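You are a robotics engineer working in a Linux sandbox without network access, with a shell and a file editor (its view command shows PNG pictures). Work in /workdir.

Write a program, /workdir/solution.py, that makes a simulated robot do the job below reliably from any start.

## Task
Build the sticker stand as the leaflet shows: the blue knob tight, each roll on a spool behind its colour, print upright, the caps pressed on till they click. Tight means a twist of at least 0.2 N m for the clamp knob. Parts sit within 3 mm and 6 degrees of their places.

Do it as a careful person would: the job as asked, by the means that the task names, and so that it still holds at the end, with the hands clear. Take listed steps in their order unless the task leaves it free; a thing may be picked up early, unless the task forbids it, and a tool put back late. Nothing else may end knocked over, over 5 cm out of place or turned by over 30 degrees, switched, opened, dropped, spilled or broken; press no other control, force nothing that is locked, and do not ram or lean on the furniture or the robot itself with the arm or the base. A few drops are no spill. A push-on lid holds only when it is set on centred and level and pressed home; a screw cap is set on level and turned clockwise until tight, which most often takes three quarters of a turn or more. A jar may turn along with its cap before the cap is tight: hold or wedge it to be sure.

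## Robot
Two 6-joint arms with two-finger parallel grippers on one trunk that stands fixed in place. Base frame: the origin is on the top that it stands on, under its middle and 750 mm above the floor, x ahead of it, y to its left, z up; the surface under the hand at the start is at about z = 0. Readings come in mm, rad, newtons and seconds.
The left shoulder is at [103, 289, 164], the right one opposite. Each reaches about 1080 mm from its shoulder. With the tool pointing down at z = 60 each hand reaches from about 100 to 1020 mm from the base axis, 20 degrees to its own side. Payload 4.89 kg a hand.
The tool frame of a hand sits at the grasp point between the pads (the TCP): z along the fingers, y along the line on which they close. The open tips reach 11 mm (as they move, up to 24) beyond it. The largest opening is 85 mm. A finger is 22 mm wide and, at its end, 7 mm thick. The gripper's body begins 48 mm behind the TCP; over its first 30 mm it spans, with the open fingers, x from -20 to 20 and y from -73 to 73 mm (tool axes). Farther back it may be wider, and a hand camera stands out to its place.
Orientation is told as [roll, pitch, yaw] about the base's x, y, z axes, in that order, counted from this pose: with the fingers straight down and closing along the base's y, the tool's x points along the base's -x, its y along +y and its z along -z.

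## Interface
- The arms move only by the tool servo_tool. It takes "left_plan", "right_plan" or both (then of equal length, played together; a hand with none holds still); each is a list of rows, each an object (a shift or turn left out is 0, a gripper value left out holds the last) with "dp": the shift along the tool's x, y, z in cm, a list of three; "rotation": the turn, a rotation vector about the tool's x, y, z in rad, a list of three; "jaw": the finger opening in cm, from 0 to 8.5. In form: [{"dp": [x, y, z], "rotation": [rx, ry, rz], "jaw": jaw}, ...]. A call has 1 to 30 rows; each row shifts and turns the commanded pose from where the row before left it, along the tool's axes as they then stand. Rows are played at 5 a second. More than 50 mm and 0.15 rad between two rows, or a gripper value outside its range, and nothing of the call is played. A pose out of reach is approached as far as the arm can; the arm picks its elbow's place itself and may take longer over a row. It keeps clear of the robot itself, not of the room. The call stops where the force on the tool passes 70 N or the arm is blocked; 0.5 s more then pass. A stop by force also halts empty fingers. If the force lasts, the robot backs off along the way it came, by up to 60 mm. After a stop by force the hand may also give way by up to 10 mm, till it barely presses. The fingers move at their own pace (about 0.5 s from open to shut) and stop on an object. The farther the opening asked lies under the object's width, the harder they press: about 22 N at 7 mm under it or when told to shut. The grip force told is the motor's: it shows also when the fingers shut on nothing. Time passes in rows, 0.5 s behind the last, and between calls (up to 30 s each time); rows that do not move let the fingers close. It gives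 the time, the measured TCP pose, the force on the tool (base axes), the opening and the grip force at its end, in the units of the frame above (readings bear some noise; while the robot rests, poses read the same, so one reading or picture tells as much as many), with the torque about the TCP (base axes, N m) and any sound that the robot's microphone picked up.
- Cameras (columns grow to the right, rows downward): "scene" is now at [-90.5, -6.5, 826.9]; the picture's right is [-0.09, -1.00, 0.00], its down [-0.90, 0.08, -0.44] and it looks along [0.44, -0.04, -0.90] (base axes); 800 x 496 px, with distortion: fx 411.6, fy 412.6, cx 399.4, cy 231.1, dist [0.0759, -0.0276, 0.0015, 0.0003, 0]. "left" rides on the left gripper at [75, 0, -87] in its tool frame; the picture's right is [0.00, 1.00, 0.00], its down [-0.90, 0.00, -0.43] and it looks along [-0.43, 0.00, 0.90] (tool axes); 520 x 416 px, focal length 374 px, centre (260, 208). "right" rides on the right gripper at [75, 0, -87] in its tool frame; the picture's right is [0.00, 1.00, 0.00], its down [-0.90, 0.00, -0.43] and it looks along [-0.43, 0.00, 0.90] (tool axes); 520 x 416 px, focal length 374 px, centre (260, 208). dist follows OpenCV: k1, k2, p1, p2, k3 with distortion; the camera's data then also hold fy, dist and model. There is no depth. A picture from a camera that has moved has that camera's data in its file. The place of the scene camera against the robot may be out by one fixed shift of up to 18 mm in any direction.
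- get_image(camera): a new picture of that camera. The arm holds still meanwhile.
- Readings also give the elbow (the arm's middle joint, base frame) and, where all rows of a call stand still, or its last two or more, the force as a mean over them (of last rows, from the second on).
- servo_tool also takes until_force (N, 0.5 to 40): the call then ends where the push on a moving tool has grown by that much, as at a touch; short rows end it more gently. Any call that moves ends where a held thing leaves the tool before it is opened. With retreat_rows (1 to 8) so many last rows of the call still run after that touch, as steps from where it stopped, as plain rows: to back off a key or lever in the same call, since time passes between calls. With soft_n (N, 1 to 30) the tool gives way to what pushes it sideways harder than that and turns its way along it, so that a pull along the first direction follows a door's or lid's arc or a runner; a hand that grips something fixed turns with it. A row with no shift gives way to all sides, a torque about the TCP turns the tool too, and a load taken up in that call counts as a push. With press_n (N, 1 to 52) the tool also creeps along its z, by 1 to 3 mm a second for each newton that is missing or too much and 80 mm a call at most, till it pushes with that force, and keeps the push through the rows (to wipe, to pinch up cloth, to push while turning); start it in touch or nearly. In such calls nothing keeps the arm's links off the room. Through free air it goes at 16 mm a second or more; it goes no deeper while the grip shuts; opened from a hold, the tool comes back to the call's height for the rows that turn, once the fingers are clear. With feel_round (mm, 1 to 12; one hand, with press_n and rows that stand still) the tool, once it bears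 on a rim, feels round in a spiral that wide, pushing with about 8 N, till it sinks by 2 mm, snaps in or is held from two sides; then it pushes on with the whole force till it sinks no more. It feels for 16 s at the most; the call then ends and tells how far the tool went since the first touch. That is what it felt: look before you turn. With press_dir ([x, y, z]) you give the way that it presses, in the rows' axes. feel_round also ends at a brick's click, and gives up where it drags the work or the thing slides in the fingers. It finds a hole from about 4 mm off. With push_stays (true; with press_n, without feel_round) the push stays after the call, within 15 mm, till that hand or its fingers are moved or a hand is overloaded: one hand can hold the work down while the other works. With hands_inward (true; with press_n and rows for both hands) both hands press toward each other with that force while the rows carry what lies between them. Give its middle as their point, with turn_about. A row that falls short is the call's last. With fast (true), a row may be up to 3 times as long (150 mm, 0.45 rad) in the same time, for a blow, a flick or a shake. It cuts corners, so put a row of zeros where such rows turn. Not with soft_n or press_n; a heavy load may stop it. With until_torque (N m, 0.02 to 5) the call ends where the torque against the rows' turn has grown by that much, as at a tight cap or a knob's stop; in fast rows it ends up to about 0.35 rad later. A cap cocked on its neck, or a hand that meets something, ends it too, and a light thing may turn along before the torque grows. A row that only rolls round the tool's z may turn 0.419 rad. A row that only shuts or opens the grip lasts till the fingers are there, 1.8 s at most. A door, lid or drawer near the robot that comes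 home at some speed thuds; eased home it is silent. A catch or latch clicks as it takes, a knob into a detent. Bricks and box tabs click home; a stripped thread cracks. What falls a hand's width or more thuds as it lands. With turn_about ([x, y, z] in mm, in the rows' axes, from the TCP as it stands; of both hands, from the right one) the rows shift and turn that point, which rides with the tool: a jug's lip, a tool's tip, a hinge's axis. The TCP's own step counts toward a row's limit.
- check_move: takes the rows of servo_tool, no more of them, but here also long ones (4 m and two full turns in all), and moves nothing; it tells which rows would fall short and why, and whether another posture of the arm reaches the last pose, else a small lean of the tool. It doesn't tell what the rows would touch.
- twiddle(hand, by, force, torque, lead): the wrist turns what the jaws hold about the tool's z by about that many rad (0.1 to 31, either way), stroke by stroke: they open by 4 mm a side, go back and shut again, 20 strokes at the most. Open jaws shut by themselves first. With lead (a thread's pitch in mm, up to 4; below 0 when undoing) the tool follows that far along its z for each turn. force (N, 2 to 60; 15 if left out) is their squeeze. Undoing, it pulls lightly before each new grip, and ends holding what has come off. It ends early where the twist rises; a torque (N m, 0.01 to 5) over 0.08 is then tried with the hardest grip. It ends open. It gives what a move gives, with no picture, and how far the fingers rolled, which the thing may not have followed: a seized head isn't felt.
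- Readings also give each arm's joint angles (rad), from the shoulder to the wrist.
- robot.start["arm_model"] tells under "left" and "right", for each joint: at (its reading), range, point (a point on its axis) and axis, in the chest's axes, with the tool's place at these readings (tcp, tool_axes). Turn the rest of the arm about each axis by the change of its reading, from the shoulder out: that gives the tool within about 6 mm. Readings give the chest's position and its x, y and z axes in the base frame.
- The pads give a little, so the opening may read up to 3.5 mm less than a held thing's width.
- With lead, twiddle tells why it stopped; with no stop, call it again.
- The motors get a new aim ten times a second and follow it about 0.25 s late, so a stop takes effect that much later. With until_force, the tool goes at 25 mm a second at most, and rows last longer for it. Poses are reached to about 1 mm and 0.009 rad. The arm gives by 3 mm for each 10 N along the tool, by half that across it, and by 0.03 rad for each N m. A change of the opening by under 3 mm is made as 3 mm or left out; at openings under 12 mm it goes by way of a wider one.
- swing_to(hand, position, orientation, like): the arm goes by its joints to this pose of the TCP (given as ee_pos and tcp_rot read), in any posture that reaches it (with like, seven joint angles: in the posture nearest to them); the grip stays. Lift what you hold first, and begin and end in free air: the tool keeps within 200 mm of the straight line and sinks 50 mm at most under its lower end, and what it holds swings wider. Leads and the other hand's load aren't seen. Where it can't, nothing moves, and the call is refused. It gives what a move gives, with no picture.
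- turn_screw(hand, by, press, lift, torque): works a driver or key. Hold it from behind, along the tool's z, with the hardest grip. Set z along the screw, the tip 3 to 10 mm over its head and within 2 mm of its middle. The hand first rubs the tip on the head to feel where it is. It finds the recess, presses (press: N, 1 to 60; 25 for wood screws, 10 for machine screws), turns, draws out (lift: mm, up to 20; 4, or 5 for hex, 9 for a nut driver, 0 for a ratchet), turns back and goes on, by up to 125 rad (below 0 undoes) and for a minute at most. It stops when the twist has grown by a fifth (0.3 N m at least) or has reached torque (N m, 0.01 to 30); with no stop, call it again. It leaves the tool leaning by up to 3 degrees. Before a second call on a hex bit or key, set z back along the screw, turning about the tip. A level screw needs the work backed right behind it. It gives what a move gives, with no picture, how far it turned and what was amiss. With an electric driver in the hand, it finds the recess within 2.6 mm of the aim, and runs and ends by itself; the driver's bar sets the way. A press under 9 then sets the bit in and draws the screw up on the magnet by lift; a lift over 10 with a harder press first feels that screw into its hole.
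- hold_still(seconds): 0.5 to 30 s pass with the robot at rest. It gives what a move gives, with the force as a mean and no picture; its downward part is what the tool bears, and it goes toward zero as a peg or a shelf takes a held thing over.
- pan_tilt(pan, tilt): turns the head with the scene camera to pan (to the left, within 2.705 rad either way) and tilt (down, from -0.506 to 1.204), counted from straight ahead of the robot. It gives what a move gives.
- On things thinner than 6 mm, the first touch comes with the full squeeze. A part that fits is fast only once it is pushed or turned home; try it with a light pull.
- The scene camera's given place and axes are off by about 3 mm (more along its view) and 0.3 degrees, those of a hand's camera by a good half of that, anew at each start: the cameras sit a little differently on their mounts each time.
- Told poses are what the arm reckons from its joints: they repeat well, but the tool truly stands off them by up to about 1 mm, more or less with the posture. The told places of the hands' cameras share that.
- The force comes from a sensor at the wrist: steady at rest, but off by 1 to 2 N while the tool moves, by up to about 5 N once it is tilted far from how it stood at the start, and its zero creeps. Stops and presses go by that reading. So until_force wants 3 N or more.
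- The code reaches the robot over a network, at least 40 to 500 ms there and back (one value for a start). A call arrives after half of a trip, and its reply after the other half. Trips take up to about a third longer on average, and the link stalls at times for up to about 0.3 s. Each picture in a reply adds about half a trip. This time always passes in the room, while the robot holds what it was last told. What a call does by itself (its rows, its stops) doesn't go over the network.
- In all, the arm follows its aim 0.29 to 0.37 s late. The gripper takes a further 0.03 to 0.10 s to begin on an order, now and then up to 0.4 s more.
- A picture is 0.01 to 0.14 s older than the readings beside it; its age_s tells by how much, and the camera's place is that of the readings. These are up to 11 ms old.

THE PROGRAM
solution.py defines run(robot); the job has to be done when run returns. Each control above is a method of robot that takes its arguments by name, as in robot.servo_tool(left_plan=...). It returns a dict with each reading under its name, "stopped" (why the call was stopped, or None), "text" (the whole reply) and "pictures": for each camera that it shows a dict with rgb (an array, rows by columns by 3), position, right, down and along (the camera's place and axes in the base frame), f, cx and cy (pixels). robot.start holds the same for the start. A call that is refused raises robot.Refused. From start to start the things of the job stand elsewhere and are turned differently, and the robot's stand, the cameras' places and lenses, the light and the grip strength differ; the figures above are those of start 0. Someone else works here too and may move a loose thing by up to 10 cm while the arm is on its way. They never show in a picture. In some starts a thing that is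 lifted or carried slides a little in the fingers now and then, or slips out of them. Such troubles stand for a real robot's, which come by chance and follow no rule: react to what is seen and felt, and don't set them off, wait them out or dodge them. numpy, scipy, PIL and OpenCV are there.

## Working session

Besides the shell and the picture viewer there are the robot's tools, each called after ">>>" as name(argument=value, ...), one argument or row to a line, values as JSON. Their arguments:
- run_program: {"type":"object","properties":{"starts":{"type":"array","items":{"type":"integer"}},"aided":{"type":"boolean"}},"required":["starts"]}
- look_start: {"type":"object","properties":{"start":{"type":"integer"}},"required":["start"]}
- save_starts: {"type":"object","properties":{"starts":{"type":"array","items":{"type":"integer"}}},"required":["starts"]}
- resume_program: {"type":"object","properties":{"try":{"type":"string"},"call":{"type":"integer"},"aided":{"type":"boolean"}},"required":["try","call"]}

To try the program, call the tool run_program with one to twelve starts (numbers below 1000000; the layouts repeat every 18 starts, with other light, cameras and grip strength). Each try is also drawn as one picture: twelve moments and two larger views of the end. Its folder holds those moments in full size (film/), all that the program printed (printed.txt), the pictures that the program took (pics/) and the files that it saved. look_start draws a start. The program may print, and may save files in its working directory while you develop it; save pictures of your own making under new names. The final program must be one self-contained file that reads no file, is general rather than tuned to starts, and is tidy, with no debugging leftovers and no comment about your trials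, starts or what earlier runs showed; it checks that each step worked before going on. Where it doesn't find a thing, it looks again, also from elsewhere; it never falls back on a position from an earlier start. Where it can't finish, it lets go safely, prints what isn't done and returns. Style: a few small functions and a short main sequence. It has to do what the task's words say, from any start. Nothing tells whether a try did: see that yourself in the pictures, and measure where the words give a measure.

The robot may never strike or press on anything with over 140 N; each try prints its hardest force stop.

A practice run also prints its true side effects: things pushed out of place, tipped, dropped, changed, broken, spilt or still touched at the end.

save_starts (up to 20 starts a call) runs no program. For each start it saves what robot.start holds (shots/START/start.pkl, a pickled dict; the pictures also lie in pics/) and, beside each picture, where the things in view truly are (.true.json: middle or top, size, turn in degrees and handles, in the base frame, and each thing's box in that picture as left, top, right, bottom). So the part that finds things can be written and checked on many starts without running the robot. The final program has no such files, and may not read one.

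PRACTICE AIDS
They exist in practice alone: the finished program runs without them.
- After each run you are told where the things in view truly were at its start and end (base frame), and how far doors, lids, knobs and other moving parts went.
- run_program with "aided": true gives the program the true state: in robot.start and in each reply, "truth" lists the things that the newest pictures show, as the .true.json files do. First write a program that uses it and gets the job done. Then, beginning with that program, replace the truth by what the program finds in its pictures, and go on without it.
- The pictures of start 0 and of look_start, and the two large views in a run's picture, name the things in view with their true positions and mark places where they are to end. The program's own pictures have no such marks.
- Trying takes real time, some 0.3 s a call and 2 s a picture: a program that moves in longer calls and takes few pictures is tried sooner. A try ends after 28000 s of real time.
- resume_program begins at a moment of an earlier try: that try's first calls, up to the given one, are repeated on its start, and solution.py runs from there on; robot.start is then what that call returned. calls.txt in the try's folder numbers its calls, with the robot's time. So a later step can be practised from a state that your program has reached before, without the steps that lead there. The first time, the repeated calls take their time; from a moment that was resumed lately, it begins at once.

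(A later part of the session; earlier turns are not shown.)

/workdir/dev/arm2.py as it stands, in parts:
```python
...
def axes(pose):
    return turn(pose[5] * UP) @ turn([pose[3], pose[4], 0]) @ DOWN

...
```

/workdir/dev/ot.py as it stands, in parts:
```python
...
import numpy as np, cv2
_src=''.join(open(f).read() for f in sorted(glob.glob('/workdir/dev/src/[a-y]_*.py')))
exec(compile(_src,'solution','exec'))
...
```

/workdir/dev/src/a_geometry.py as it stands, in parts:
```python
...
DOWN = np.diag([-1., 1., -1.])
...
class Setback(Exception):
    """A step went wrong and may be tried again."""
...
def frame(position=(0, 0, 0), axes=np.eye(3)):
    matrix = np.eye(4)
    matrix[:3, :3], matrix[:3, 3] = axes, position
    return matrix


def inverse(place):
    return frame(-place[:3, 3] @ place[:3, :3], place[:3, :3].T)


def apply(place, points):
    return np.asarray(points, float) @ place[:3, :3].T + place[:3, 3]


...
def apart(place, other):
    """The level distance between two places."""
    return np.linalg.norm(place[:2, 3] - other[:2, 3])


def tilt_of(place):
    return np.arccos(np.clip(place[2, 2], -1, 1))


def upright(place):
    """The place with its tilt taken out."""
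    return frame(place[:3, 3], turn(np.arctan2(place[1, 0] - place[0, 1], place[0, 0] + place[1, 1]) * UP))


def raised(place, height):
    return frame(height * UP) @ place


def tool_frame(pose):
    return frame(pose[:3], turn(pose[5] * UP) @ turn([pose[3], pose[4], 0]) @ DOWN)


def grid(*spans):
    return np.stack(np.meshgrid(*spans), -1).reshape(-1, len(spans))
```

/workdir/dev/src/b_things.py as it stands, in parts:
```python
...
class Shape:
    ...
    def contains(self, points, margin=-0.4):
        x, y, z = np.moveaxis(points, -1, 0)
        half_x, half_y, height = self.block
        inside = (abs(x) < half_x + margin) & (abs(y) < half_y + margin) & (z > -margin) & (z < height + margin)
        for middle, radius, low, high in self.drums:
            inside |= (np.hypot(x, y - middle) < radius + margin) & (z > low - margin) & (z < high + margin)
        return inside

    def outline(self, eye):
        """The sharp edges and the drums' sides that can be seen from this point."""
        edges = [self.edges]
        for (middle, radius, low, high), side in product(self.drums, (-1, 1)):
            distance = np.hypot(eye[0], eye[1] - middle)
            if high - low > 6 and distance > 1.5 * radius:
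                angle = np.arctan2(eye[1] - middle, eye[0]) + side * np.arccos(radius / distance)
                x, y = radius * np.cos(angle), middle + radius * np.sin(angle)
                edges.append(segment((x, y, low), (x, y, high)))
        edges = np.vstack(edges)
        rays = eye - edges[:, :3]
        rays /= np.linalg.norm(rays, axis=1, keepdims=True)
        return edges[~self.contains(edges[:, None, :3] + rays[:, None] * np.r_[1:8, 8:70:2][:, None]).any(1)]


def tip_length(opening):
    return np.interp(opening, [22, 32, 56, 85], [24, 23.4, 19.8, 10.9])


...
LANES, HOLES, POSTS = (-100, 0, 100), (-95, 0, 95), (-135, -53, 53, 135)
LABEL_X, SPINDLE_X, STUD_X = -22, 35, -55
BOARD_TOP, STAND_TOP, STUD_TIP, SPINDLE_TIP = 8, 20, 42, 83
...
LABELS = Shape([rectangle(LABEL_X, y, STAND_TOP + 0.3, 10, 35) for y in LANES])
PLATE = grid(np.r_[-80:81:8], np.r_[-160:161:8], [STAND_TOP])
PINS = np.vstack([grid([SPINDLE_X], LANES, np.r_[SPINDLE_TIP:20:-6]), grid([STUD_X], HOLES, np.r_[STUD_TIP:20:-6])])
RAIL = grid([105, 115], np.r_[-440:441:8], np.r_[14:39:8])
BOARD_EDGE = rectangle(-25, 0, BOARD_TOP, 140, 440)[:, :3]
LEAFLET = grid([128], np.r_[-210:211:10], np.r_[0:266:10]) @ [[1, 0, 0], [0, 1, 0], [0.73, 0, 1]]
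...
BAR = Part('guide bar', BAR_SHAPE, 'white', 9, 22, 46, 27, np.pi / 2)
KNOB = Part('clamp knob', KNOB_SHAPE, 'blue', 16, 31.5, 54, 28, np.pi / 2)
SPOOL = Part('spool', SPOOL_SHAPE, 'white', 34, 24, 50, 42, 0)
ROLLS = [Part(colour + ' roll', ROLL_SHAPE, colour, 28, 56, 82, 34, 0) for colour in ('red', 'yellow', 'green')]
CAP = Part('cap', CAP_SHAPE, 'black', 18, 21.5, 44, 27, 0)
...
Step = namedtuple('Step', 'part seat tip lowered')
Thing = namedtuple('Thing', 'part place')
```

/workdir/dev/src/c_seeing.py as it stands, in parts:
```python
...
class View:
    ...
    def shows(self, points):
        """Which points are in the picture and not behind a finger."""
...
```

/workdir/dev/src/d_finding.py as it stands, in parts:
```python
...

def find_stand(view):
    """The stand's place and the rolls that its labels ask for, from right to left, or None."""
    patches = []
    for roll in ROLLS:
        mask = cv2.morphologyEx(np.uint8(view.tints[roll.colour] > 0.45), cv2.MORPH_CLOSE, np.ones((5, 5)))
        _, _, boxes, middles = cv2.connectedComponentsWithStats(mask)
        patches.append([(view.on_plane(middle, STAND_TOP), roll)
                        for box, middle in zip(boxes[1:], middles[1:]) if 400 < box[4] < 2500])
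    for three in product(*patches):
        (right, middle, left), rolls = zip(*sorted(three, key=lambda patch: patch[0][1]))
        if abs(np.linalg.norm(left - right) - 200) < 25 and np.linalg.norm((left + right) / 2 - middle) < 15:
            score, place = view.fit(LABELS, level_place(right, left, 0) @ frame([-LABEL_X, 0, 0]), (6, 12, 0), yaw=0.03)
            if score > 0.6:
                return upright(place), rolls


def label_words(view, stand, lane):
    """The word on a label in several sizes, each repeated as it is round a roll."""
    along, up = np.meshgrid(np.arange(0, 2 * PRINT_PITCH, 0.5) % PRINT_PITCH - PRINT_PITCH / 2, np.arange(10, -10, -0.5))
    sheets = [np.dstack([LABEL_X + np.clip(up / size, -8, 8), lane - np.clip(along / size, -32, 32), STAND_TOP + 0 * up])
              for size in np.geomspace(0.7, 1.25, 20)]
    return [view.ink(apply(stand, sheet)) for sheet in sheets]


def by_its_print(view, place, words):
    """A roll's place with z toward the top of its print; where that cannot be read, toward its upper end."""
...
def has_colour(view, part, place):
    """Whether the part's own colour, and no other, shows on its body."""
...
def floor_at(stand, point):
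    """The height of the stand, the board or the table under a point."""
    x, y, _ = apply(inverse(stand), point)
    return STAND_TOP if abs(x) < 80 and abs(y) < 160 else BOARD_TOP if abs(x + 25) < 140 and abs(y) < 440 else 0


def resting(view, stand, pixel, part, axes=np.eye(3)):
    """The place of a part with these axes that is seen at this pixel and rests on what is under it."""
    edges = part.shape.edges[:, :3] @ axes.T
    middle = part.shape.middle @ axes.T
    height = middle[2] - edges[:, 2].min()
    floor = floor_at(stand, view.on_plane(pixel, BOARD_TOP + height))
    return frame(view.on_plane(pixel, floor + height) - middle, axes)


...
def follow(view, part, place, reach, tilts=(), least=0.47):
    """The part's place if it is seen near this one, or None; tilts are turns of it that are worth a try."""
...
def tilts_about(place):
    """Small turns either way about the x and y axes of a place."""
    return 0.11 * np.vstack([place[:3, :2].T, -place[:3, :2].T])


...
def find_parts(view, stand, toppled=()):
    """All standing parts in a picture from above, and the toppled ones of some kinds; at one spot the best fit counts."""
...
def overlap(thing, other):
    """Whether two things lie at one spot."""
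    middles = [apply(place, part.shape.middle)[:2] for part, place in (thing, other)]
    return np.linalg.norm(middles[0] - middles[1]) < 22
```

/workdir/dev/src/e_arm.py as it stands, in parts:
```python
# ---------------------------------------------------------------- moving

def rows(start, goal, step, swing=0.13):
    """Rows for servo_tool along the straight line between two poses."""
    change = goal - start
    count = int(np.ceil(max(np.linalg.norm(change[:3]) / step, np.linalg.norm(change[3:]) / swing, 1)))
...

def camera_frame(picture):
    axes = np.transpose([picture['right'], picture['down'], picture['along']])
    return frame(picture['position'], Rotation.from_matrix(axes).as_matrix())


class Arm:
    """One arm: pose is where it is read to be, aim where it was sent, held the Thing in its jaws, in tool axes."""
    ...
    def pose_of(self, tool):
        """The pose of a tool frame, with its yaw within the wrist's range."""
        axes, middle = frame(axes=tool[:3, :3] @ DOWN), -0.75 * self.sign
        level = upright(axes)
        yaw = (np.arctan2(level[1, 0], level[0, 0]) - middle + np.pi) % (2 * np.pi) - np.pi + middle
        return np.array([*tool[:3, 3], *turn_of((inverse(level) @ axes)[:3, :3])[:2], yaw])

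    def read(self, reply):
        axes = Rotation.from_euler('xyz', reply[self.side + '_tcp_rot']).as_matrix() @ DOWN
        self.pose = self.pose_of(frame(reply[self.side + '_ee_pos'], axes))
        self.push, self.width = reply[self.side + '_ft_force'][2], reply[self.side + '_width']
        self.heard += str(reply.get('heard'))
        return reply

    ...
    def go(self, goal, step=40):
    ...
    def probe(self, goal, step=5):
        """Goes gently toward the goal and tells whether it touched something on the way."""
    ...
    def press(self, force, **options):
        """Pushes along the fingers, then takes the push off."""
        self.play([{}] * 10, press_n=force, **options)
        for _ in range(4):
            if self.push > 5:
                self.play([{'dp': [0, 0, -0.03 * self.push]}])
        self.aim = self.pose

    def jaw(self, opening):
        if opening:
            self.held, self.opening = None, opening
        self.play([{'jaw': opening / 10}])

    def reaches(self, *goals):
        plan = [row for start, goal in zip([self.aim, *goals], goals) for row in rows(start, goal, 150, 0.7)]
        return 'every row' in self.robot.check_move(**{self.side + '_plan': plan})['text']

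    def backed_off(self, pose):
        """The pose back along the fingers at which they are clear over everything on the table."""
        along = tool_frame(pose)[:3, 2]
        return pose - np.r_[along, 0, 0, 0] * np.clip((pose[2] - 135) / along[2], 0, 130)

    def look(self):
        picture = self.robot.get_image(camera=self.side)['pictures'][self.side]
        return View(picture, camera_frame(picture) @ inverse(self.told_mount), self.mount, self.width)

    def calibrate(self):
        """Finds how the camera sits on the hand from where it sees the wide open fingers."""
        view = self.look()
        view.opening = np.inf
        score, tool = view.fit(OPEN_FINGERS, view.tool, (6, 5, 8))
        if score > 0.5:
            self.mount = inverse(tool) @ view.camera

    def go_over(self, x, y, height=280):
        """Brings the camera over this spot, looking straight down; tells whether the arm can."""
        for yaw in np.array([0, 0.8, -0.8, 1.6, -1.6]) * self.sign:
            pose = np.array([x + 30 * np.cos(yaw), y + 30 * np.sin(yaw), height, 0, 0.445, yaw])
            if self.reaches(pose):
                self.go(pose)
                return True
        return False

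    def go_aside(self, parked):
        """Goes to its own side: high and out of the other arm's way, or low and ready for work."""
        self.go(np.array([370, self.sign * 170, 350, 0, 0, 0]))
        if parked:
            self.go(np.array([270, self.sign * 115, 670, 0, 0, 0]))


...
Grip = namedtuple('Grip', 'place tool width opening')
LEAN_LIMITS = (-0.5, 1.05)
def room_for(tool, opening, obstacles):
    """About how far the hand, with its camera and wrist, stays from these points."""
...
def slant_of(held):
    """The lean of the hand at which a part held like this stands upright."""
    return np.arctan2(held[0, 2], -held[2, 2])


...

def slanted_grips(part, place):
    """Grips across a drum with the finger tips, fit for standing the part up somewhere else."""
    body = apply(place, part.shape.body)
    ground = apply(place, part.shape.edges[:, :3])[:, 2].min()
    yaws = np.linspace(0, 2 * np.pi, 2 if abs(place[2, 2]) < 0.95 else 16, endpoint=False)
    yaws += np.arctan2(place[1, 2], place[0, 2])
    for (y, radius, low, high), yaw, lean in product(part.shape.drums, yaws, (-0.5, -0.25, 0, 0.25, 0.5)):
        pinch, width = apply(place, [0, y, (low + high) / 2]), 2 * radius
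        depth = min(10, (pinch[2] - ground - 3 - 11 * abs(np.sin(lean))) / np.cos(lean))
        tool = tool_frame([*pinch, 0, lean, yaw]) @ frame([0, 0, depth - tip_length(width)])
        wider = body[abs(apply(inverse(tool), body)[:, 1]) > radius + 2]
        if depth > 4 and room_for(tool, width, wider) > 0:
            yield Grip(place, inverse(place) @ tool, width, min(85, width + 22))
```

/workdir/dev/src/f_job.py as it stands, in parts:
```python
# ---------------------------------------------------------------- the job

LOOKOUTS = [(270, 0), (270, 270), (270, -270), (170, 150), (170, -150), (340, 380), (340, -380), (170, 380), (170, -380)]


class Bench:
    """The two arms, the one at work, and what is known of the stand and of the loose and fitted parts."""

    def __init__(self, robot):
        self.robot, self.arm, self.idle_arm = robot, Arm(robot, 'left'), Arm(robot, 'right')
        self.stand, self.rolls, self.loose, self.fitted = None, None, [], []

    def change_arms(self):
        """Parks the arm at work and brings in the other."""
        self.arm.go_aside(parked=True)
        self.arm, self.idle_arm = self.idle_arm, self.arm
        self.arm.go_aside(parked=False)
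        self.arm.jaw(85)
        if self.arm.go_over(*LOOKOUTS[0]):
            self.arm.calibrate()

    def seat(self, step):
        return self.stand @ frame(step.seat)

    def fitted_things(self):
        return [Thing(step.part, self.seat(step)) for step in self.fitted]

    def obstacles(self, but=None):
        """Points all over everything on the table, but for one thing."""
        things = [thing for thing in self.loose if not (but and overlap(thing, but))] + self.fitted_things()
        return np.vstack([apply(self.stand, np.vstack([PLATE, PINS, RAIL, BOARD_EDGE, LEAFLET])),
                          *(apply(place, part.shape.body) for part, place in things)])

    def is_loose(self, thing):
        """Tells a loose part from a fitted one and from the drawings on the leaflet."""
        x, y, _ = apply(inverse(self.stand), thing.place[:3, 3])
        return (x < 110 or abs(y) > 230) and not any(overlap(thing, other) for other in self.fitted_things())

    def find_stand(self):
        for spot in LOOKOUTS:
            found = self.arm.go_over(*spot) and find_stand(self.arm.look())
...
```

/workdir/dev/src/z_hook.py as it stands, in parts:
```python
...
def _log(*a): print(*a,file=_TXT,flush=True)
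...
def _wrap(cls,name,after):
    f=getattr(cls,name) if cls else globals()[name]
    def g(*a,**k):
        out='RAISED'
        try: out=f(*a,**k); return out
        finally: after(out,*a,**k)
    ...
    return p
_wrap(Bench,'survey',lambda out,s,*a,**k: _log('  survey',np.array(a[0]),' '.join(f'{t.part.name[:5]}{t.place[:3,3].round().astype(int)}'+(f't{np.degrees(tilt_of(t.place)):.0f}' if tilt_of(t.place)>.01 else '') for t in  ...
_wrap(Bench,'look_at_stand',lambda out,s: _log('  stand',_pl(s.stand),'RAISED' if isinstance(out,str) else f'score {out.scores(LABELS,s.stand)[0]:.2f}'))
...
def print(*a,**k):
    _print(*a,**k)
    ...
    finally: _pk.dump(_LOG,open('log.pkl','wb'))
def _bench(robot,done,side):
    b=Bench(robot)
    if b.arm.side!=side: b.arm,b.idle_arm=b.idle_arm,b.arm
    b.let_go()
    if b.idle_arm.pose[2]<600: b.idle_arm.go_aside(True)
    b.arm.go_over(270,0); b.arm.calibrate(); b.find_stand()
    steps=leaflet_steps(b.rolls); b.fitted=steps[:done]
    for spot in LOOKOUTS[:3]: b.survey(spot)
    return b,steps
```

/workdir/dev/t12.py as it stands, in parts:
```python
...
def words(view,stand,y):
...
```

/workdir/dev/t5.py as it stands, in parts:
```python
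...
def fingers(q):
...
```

```bash
cd /workdir; python3 - <<'EOF'
def sub(path, old, new):
    p='/workdir/dev/src/'+path; s=open(p).read(); assert s.count(old)==1,(path,old,s.count(old)); open(p,'w').write(s.replace(old,new))
def cut(path, start, end, new):
    p='/workdir/dev/src/'+path; s=open(p).read(); i=s.index(start); j=s.index(end,i) if end else len(s); open(p,'w').write(s[:i]+new+s[j:])

cut('e_arm.py','    def backed_off(self, pose):','    def look(self):','')
sub('e_arm.py','''def camera_frame(picture):''','''def way_out(pose):
    """The two poses on the way from a grip: back along the fingers, then up till they are clear over everything."""
    back = pose - np.r_[45 * tool_frame(pose)[:3, 2], 0, 0, 0]
    return back, at_height(back, max(back[2], 135))


def camera_frame(picture):''')
sub('a_geometry.py','''def grid(*spans):''','''def at_height(pose, z):
    return np.r_[pose[:2], z, pose[3:]]


def grid(*spans):''')
cut('e_arm.py','    def go_over(self','    def go_aside','''    def go_over(self, spot, height=280):
        """Brings the camera over this spot, or as near to it as the arm can, looking straight down."""
        for share, yaw in product((1, 0.85, 0.7, 0.4), np.array([0, 0.8, -0.8]) * self.sign):
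            x, y = LOOKOUTS[0] + share * np.subtract(spot, LOOKOUTS[0])
            pose = np.array([x + 30 * np.cos(yaw), y + 30 * np.sin(yaw), height, 0, 0.445, yaw])
            if self.reaches(pose):
                return self.go(pose)

''')
sub('e_arm.py','''# ---------------------------------------------------------------- moving
''','''# ---------------------------------------------------------------- moving

LOOKOUTS = [(270, 0), (270, 300), (270, -300), (170, 150), (170, -150), (340, 420), (340, -420), (170, 420), (170, -420)]

''')
cut('e_arm.py','def slanted_grips',None,'''def slanted_grips(part, place):
    """Grips across a drum with the finger tips, fit for standing the part up somewhere else."""
    body, ground = apply(place, part.shape.body), part.shape.lowest(place)
    yaws = np.linspace(0, 2 * np.pi, 2 if abs(place[2, 2]) < 0.95 else 16, endpoint=False)
    yaws += np.arctan2(place[1, 2], place[0, 2])
    for (y, radius, low, high), share, yaw, lean in product(part.shape.drums, (0.5, 0.75), yaws, np.r_[-2:3] / 4):
        pinch, width = apply(place, [0, y, low + share * (high - low)]), 2 * radius
        depth = min(10, (pinch[2] - ground - 2 - 9 * abs(np.sin(lean))) / np.cos(lean))
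        tool = tool_frame([*pinch, 0, lean, yaw]) @ frame([0, 0, depth - tip_length(width)])
        wider = body[abs(apply(inverse(tool), body)[:, 1]) > radius + 2]
        if high - low > 6 and depth > 4 and room_for(tool, width, wider) > 0:
            yield Grip(place, inverse(place) @ tool, width, min(85, width + 22))


''')
sub('b_things.py','''    def outline(self, eye):''','''    def lowest(self, place):
        return apply(place, self.edges[:, :3])[:, 2].min()

    def outline(self, eye):''')
sub('d_finding.py','''    edges = part.shape.edges[:, :3] @ axes.T
    middle = part.shape.middle @ axes.T
    height = middle[2] - edges[:, 2].min()
''','''    middle = axes @ part.shape.middle
    height = middle[2] - part.shape.lowest(frame(axes=axes))
''')

open('/workdir/dev/src/f_job.py','w').write('''# ---------------------------------------------------------------- the job

class Bench:
    """The two arms, the one at work, and what is known of the stand and of the loose and fitted parts."""

    def __init__(self, robot):
        self.robot, self.arm, self.idle_arm = robot, Arm(robot, 'left'), Arm(robot, 'right')
        self.stand, self.words, self.loose, self.fitted, self.upset = None, {}, [], [], set()

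    def change_arms(self):
        """Parks the arm at work and brings in the other."""
        self.arm.go_aside(parked=True)
        self.arm, self.idle_arm = self.idle_arm, self.arm
        self.arm.go_aside(parked=False)
        self.arm.jaw(85)
        self.arm.go_over(LOOKOUTS[0])
        self.arm.calibrate()

    def seat(self, step):
        return self.stand @ frame(step.seat)

    def fitted_things(self):
        return [Thing(step.part, self.seat(step)) for step in self.fitted]

    def obstacles(self, but=None):
        """Points all over everything on the table, but for one thing."""
        things = [thing for thing in self.loose if not (but and overlap(thing, but))] + self.fitted_things()
        return np.vstack([apply(self.stand, np.vstack([PLATE, PINS, RAIL, BOARD_EDGE, LEAFLET])),
                          *(apply(place, part.shape.body) for part, place in things)])

    def is_loose(self, thing):
        """Tells a loose part from a fitted one and from the drawings on the leaflet."""
        x, y, _ = apply(inverse(self.stand), thing.place[:3, 3])
        return (x < 110 or abs(y) > 230) and not any(overlap(thing, other) for other in self.fitted_things())

    def find_stand(self):
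        """Looks for the stand, unless it is seen where it was, and reads its labels from left to right."""
        for spot in LOOKOUTS:
            self.arm.go_over(spot)
            view = self.arm.look()
            if self.words and view.fit(LABELS, self.stand, (4, 4, 0))[0] > 0.5:
                return
            found = find_labels(view)
            if found:
                self.stand, rolls = found
                self.words = {roll: label_words(view, self.stand, y) for roll, y in zip(rolls, LANES)}
                return
        raise Setback('the stand is not to be seen')

    def survey(self, spot, height=280):
        """Looks down on this spot, notes the loose parts there and returns them."""
        self.arm.go_over(spot, height)
        view = self.arm.look()
        seen = [Thing(part, self.right_way_up(view, part, place) if tilt_of(place) > 0.5 else place)
                for part, place in filter(self.is_loose, find_parts(view, self.stand, self.upset))]
        hidden = [thing for thing in self.loose if not view.shows(apply(thing.place, thing.part.shape.body)).all()]
        self.loose = seen + [thing for thing in hidden if not any(overlap(thing, other) for other in seen)]
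        return seen

    def right_way_up(self, view, part, place):
        return by_its_print(view, place, self.words[part]) if part in ROLLS else place

    def locate(self, step, lost_at):
        """The place of a loose part for this step, just seen; of several, the one nearest to the seat."""
        def places(things):
            return sorted((place for part, place in things if part is step.part), key=lambda p: apart(p, self.seat(step)))

        for spot in [*lost_at, *(place[:2, 3] for place in places(self.loose)), *LOOKOUTS]:
            for place in places(self.survey(spot)):
                if step.part is BAR or step.part not in self.upset:
                    return place
                for closer in places(self.survey(place[:2, 3], height=140)):
                    return closer
        raise Setback('it is not to be seen')

    def look_at_stand(self):
        """A picture from close by, with the stand measured anew in it."""
        view = self.arm.look()
        score, stand = view.fit(LABELS, self.stand, (8, 8, 3), yaw=0.02)
        if score < 0.4:
            raise Setback('the stand is not where it was')
        self.stand = upright(stand)
        return view

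    def look_at_seat(self, step):
        """The place of the part on this step's pin, or None if none is on it."""
        self.arm.go(np.r_[self.seat(step)[:2, 3], 150, 0, 0, step.part.yaw])
        view = self.look_at_stand()
        place = follow(view, step.part, raised(self.seat(step), 4), (3, 3, 10), least=0.33)
        if place is not None and apart(place, self.seat(step)) < 3.5 and has_colour(view, step.part, place):
            return place

    def roomy_grips(self, kind, part, place):
        """The grips of this kind that have room, each with its pose, the best first."""
        obstacles, choices = self.obstacles(but=Thing(part, place)), []
        obstacles = obstacles[obstacles[:, 2] > max(part.shape.lowest(place), floor_at(self.stand, place[:3, 3])) + 3]
        for grip in kind(part, place):
            tool, slant = grip.place @ grip.tool, slant_of(inverse(grip.tool))
            pose, room = self.arm.pose_of(tool), room_for(tool, grip.opening, obstacles)
            awkward = 0.3 * abs(pose[5] - part.yaw) + abs(slant) + 5 * abs(slant - np.clip(slant, *LEAN_LIMITS))
            if room > 1:
                choices.append((awkward - 0.12 * min(room, 12), grip, pose))
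        return [choice[1:] for choice in sorted(choices, key=lambda choice: choice[0])]

    def approach(self, kind, part, place):
        """Brings the hand over the best grip of this kind that is within reach and returns that, or None."""
        for grip, pose in self.roomy_grips(kind, part, place)[:40]:
            back, over = way_out(pose)
            if self.arm.reaches(over, back, pose, at_height(pose, 160)):
                self.arm.go(over)
                return grip

    def reach_for(self, part, place):
        """Approaches the part with either arm, along its bore if that can be; returns the grip and its kind."""
        if place[1, 3] * self.arm.sign > 170:
            self.change_arms()
        for kind, other_arm in product((straight_grips, slanted_grips), (False, True)):
            if other_arm and self.roomy_grips(kind, part, place):
                self.change_arms()
            grip = self.approach(kind, part, place)
            if grip:
                return grip, kind
        raise Setback('there is no way to grip it')

    def see(self, view, part, place, reach, tilts=()):
        place = follow(view, part, place, reach, tilts, least=0.38)
        if place is None:
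            raise Setback('it is not where it was')
        return place

    def pick(self, part, place):
        """Grips the part, looking at it again from over it and once more with the fingers round it."""
        grip, kind = self.reach_for(part, place)
        arm = self.arm
        grip = self.approach(kind, part, self.see(arm.look(), part, grip.place, (8, 8, 12), tilts_about(grip.place)))
        if not grip:
            raise Setback('there is no way to grip it')
        arm.jaw(grip.opening)
        pose = arm.pose_of(grip.place @ grip.tool)
        if arm.probe(way_out(pose)[0], step=10) or arm.probe(pose, step=10):
            raise Setback('the fingers met something')
        view = arm.look()
        place = self.see(view, part, grip.place, (3, 3, 3))
        arm.jaw(0)
        if abs(arm.width - grip.width) > 3.5:
            raise Setback('the fingers missed it')
        held = inverse(tool_frame(arm.pose)) @ self.right_way_up(view, part, place)
        held[1, 3] = inverse(grip.tool)[1, 3]
        arm.held, arm.held_width = Thing(part, held), arm.width
        self.loose = [thing for thing in self.loose if not overlap(thing, Thing(part, place))]

    def see_held(self, view):
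        """The place of the held part in this picture; it may have slid in the fingers."""
        part, held = self.arm.held
        place = self.see(view, part, view.tool @ held, (5, 5, 6), tilts_about(view.tool))
        self.arm.held = Thing(part, inverse(view.tool) @ place)
        return place

    def pose_for(self, place):
        """The pose that brings the held part to this place."""
        return self.arm.pose_of(place @ inverse(self.arm.held.place))

    def carry(self, goal, height):
        """Up to this height, across, and down to the goal."""
        self.arm.go(at_height(self.arm.aim, height), 25)
        self.arm.go(at_height(goal, height), 25)
        self.arm.go(goal, 15)

    def clear_height(self, goal):
        """The height of the hand at which the held part passes over all that is on the way to the goal."""
        (part, held), obstacles = self.arm.held, self.obstacles()
        height = max(self.arm.aim[2] + 15, goal[2])
        for pose in np.linspace(self.arm.aim, goal, 30):
            place = tool_frame(pose) @ held
            beneath = part.shape.contains(apply(inverse(upright(place)), obstacles) * [1, 1, 0], 24)
            height = max(height, obstacles[beneath, 2].max(initial=0) + 12 + pose[2] - place[2, 3])
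        return height

    def lower(self, step):
        """Lowers the held part on its pin, feeling round for it if need be; tells whether it is seen to be down."""
        for feel in (False, False, True, False):
            if feel:
                self.arm.press(12, feel_round=3)
            else:
                depth = (tool_frame(self.arm.pose) @ self.arm.held.place - self.seat(step))[2, 3] + 4
                self.arm.probe(self.arm.aim - [0, 0, depth, 0, 0, 0], step=max(2, depth / 15))
            if (self.see_held(self.arm.look()) - self.stand)[2, 3] < step.lowered:
                return True
        return False

    def set_on(self, step):
        """Brings the held part over its pin, lines it up with the stand in one picture and lowers it."""
        over = step.tip + 6 - step.seat[2]
        self.check_grip()
        goal = self.pose_for(raised(self.seat(step), over))
        self.carry(goal, self.clear_height(goal))
        for _ in range(3):
            self.see_held(self.look_at_stand())
            self.check_grip()
            self.arm.go(self.pose_for(raised(self.seat(step), over - 3)))
            if self.lower(step):
                return
            self.arm.go(at_height(self.arm.aim, self.pose_for(raised(self.seat(step), over))[2]), 15)
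        raise Setback('it does not go on')

    def check_grip(self):
        part, held = self.arm.held
        if tilt_of(frame(axes=DOWN) @ held) > (0.2 if part is BAR else 0.07):
            raise Setback('it has to be stood up and gripped anew')

    def tighten(self, step):
        """Turns the knob clockwise until the twist has risen well above what counts as tight."""
        arm, lowest = self.arm, self.seat(step)[2, 3] + KNOB.grip
        arm.held = None
        for _ in range(7):
            reply = arm.read(self.robot.twiddle(hand=arm.side, by=30, force=20, torque=0.35, lead=1.0))
            arm.aim = arm.pose
            if 'torque asked' in reply['text']:
                return
            if arm.width < 20:
                break
            arm.go(np.r_[arm.aim[:2], max(arm.aim[2], lowest), 0, 0, arm.aim[5]])
        raise Setback('it does not get tight')

    def click(self):
        """Presses the cap until it is heard to snap on."""
        for force in (45, 52):
            self.arm.press(force)
            if 'snap' in self.arm.heard:
                return
        raise Setback('it does not click')

    def carry_to_free_spot(self):
        """Brings the held part over a free spot of the board, as upright as the hand can lean."""
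        arm, (part, held), obstacles = self.arm, self.arm.held, self.obstacles()
        lean, nearest = np.clip(slant_of(held), *LEAN_LIMITS), cKDTree(obstacles[:, :2])
        choices = []
        for x, y, yaw in grid(np.r_[-120:61:45], np.r_[-350:351:50], np.r_[0:8] * np.pi / 4):
            tool = tool_frame([0, 0, 0, 0, lean, yaw])
            edges = apply(tool @ held, part.shape.edges[:, :3])
            shift = apply(self.stand, [x, y, BOARD_TOP]) - [*edges.mean(0)[:2], edges[:, 2].min()]
            room = min(nearest.query((edges + shift)[:, :2])[0].min(),
                       room_for(frame(shift) @ tool, arm.opening, obstacles[obstacles[:, 2] > BOARD_TOP + 3]))
            pose = arm.pose_of(frame(shift) @ tool)
            if room > 5:
                choices.append((np.linalg.norm((pose - arm.aim) * [1, 1, 0, 0, 0, 30]) - 20 * min(room, 30), pose))
        for _, pose in sorted(choices, key=lambda choice: choice[0])[:100]:
            if arm.reaches(at_height(arm.aim, 160), at_height(pose, 160), pose, *way_out(pose)):
                return self.carry(pose + [0, 0, 25, 0, 0, 0], 160)

    def let_go(self):
        """Opens as far as the fingers were when they came, draws them out and opens wide."""
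        self.arm.jaw(self.arm.opening)
        for pose in way_out(self.arm.aim):
            self.arm.go(pose)
        self.arm.jaw(85)

    def fit(self, step, lost_at):
        """One go at a step; lost_at holds the spot where the go before it failed, if one did."""
        part, seated = step.part, None
        if lost_at:
            self.find_stand()
            seated = self.look_at_seat(step)
        self.pick(part, self.locate(step, lost_at) if seated is None else seated)
        if seated is None:
            self.arm.heard = ''
        if seated is None or not self.lower(step):
            self.set_on(step)
        if part is KNOB:
            self.tighten(step)
        if part is CAP:
            self.click()
        self.let_go()
        place = self.look_at_seat(step)
        if place is None or abs((place - self.seat(step))[2, 3]) > 6 or tilt_of(place) > 0.08:
            raise Setback('it does not sit right')
        self.fitted.append(step)

    def do(self, step):
        """Does a step, starting it anew after each setback."""
        lost_at = []
        for _ in range(10):
            try:
                return self.fit(step, lost_at)
            except (Setback, self.robot.Refused) as trouble:
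                print(f'{step.part.name}: {trouble}')
                self.upset.add(step.part)
                lost_at = [self.free_hand()]
        raise Setback(f'the {step.part.name} could not be fitted')

    def free_hand(self):
        """Puts down what is held and gets clear; returns where the hand let go."""
        arm = self.arm
        with suppress(Setback):
            if arm.held:
                self.carry_to_free_spot()
        with suppress(Setback):
            if arm.held:
                arm.probe(at_height(arm.aim, 10), step=4)
        spot = arm.pose[:2]
        with suppress(Setback):
            self.let_go()
        return spot


def leaflet_steps(rolls):
    return [Step(BAR, (STUD_X, 0, 20), STUD_TIP, 22), Step(KNOB, (STUD_X, 0, 32), STUD_TIP, 39.5),
            *(Step(SPOOL, (SPINDLE_X, y, 23), SPINDLE_TIP, 25) for y in LANES),
            *(Step(roll, (SPINDLE_X, y, 27), SPINDLE_TIP, 29.5) for roll, y in zip(rolls[::-1], LANES[::-1])),
            *(Step(CAP, (SPINDLE_X, y, 71), SPINDLE_TIP, 80) for y in LANES[::-1])]


def run(robot):
    bench = Bench(robot)
    try:
        bench.change_arms()
        bench.find_stand()
        for spot in LOOKOUTS[:3]:
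            bench.survey(spot)
        for step in leaflet_steps(list(bench.words)):
            bench.do(step)
        print('The sticker stand is built.')
    except (Setback, robot.Refused) as trouble:
        print(f'Not finished: {trouble}.')


''')
sub('d_finding.py','def find_stand(view):','def find_labels(view):')
cut('z_hook.py','def _bench(',None,'''def _bench(robot,done,side,survey=True):
    b=Bench(robot)
    if b.arm.side!=side: b.arm,b.idle_arm=b.idle_arm,b.arm
    b.let_go()
    if b.idle_arm.pose[2]<600: b.idle_arm.go_aside(True)
    b.arm.go_over((270,0)); b.arm.calibrate(); b.find_stand()
    steps=leaflet_steps(list(b.words)); b.fitted=steps[:done]
    for spot in LOOKOUTS[:3*survey]: b.survey(spot)
    return b,steps
def _topple(b,step):
    """turns a part toward upside down"""
    g=globals(); keep=slant_of,straight_grips
    g['slant_of']=lambda held: np.arctan2(-held[0,2],held[2,2]); g['straight_grips']=lambda *a: iter(())
    try:
        b.pick(step.part,b.locate(step,[])); return b.free_hand()
    except Setback as e: print('topple',step.part.name,e); return b.free_hand()
    finally: g['slant_of'],g['straight_grips']=keep
''')
sub('z_hook.py',"_wrap(Bench,'survey',lambda out,s,*a,**k: _log('  survey',np.array(a[0]),' '.join(f'{t.part.name[:5]}{t.place[:3,3].round().astype(int)}'+(f't{np.degrees(tilt_of(t.place)):.0f}' if tilt_of(t.place)>.01 else '') for t in s.loose)))",
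 "_wrap(Bench,'survey',lambda out,s,*a,**k: _log('  survey',np.array(a[0]).round(),k,' '.join(f'{t.part.name[:5]}{t.place[:3,3].round().astype(int)}'+(f't{np.degrees(tilt_of(t.place)):.0f}h{np.degrees(np.arctan2(t.place[1,2],t.place[0,2])):.0f}' if tilt_of(t.place)>.01 else '') for t in (out if isinstance(out,list) else []))))")
EOF
cat > /tmp/t.py <<'EOF'
def _test(robot):
    b=Bench(robot); b.change_arms(); b.find_stand()
    for spot in LOOKOUTS[:3]: b.survey(spot)
    steps=leaflet_steps(list(b.words))
    for i in (1,2,5,8):
        spot=_topple(b,steps[i]); print('toppled',steps[i].part.name,spot,b.arm.reply['clock'])
        b.upset={steps[i].part}
        b.survey(spot); b.survey(spot,height=140); b.upset=set()
EOF
dev/build.sh dev /tmp/t.py
```

```text
1016 solution.py
```

>>> run_program(
  starts=[104,101],
  aided=true,
)

```text
start 104: the program ran to its end; ended at 227 s after 224 calls; force stops 0; side effects: none; picture: runs/023_start104/film.png
truly, at the start (base frame, mm): roll spool middle [360.0, 250.0, 32.0], turned -90.0 degrees; red sticker roll middle [365.0, -320.0, 28.0], turned -90.0 degrees; roll spool middle [235.0, 255.0, 32.0], turned -90.0 degrees; yellow sticker roll middle [285.0, -225.0, 28.0], turned -90.0 degrees; roll spool middle [300.0, 360.0, 32.0], turned -90.0 degrees; green sticker roll middle [380.0, -225.0, 28.0], turned -90.0 degrees; guide bar middle [188.0, 10.0, 34.0], turned -90.0 degrees; spindle cap middle [200.0, -225.0, 19.0], turned -90.0 degrees; spindle cap middle [205.0, -300.0, 19.0], turned -90.0 degrees; spindle cap middle [280.0, -315.0, 19.0], turned -90.0 degrees; leaflet middle [545.0, 10.0, 133.0], turned -90.0 degrees; sticker stand base middle [320.0, 10.0, 45.0], turned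 -90.0 degrees; sticker kit board middle [295.0, 10.0, 19.0], turned -90.0 degrees
truly, at the end (base frame, mm): red sticker roll middle [380.0, 261.0, 35.0], turned 135.0 degrees; roll spool middle [235.0, 255.0, 32.0], turned -90.0 degrees; yellow sticker roll middle [285.0, -225.0, 28.0], turned -90.0 degrees; roll spool middle [300.0, 360.0, 32.0], turned -90.0 degrees; green sticker roll middle [380.0, -225.0, 28.0], turned -90.0 degrees; guide bar middle [188.0, 10.0, 34.0], turned -90.0 degrees; spindle cap middle [200.0, -225.0, 19.0], turned -90.0 degrees; spindle cap middle [205.0, -300.0, 19.0], turned -90.0 degrees; spindle cap middle [280.0, -315.0, 19.0], turned -90.0 degrees; clamp knob middle [186.0, 337.0, 17.0], turned -61.0 degrees; sticker stand base middle [320.0, 10.0, 45.0], turned -90.0 degrees; sticker kit board middle [295.0, 10.0, 19.0], turned -90.0 degrees; leaflet middle [545.0, 10.0, 133.0], turned -90.0 degrees
toppled clamp knob [188.5 333. ] 65.8
toppled spool [373.6 331.2] 111.9
toppled red roll [366.3 246.8] 173.8
toppled cap [ 191.  -221.5] 215.8

start 101: the program ran to its end; ended at 193 s after 175 calls; force stops 0; side effects: none; picture: runs/023_start101/film.png
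truly, at the start (base frame, mm): roll spool middle [360.0, 200.0, 32.0], turned -90.0 degrees; red sticker roll middle [365.0, -370.0, 28.0], turned -90.0 degrees; roll spool middle [235.0, 205.0, 32.0], turned -90.0 degrees; yellow sticker roll middle [302.0, -267.0, 28.0], turned -64.0 degrees; roll spool middle [300.0, 310.0, 32.0], turned -90.0 degrees; green sticker roll middle [380.0, -275.0, 28.0], turned -90.0 degrees; guide bar middle [188.0, -40.0, 34.0], turned -90.0 degrees; spindle cap middle [200.0, -275.0, 19.0], turned -90.0 degrees; spindle cap middle [205.0, -350.0, 19.0], turned -90.0 degrees; spindle cap middle [280.0, -365.0, 19.0], turned -90.0 degrees; clamp knob middle [200.0, 295.0, 17.0], turned -90.0 degrees; leaflet middle [549.0, -53.0, 133.0], turned -89.0 degrees; sticker stand base middle [320.0, -40.0, 45.0], turned -90.0 degrees; sticker kit board middle [295.0, -40.0, 19.0], turned -90.0 degrees
truly, at the end (base frame, mm): roll spool middle [355.0, 158.0, 32.0], turned 7.0 degrees; red sticker roll middle [365.0, -371.0, 28.0], turned -90.0 degrees; roll spool middle [235.0, 205.0, 32.0], turned -90.0 degrees; yellow sticker roll middle [302.0, -267.0, 28.0], turned -64.0 degrees; roll spool middle [300.0, 310.0, 32.0], turned -90.0 degrees; green sticker roll middle [380.0, -275.0, 28.0], turned -90.0 degrees; guide bar middle [188.0, -40.0, 34.0], turned -90.0 degrees; spindle cap middle [202.0, -274.0, 19.0], turned -89.0 degrees; spindle cap middle [205.0, -350.0, 19.0], turned -90.0 degrees; spindle cap middle [280.0, -365.0, 19.0], turned -90.0 degrees; clamp knob middle [200.0, 295.0, 17.0], turned -90.0 degrees; sticker stand base middle [320.0, -40.0, 45.0], turned -90.0 degrees; sticker kit board middle [295.0, -40.0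, 19.0], turned -90.0 degrees; leaflet middle [549.0, -53.0, 133.0], turned -89.0 degrees
toppled clamp knob [194.8 288.8] 52.0
toppled spool [358.8 207. ] 88.6
toppled red roll [ 358.9 -369.5] 139.2
toppled cap [ 204.4 -281.4] 178.1
```

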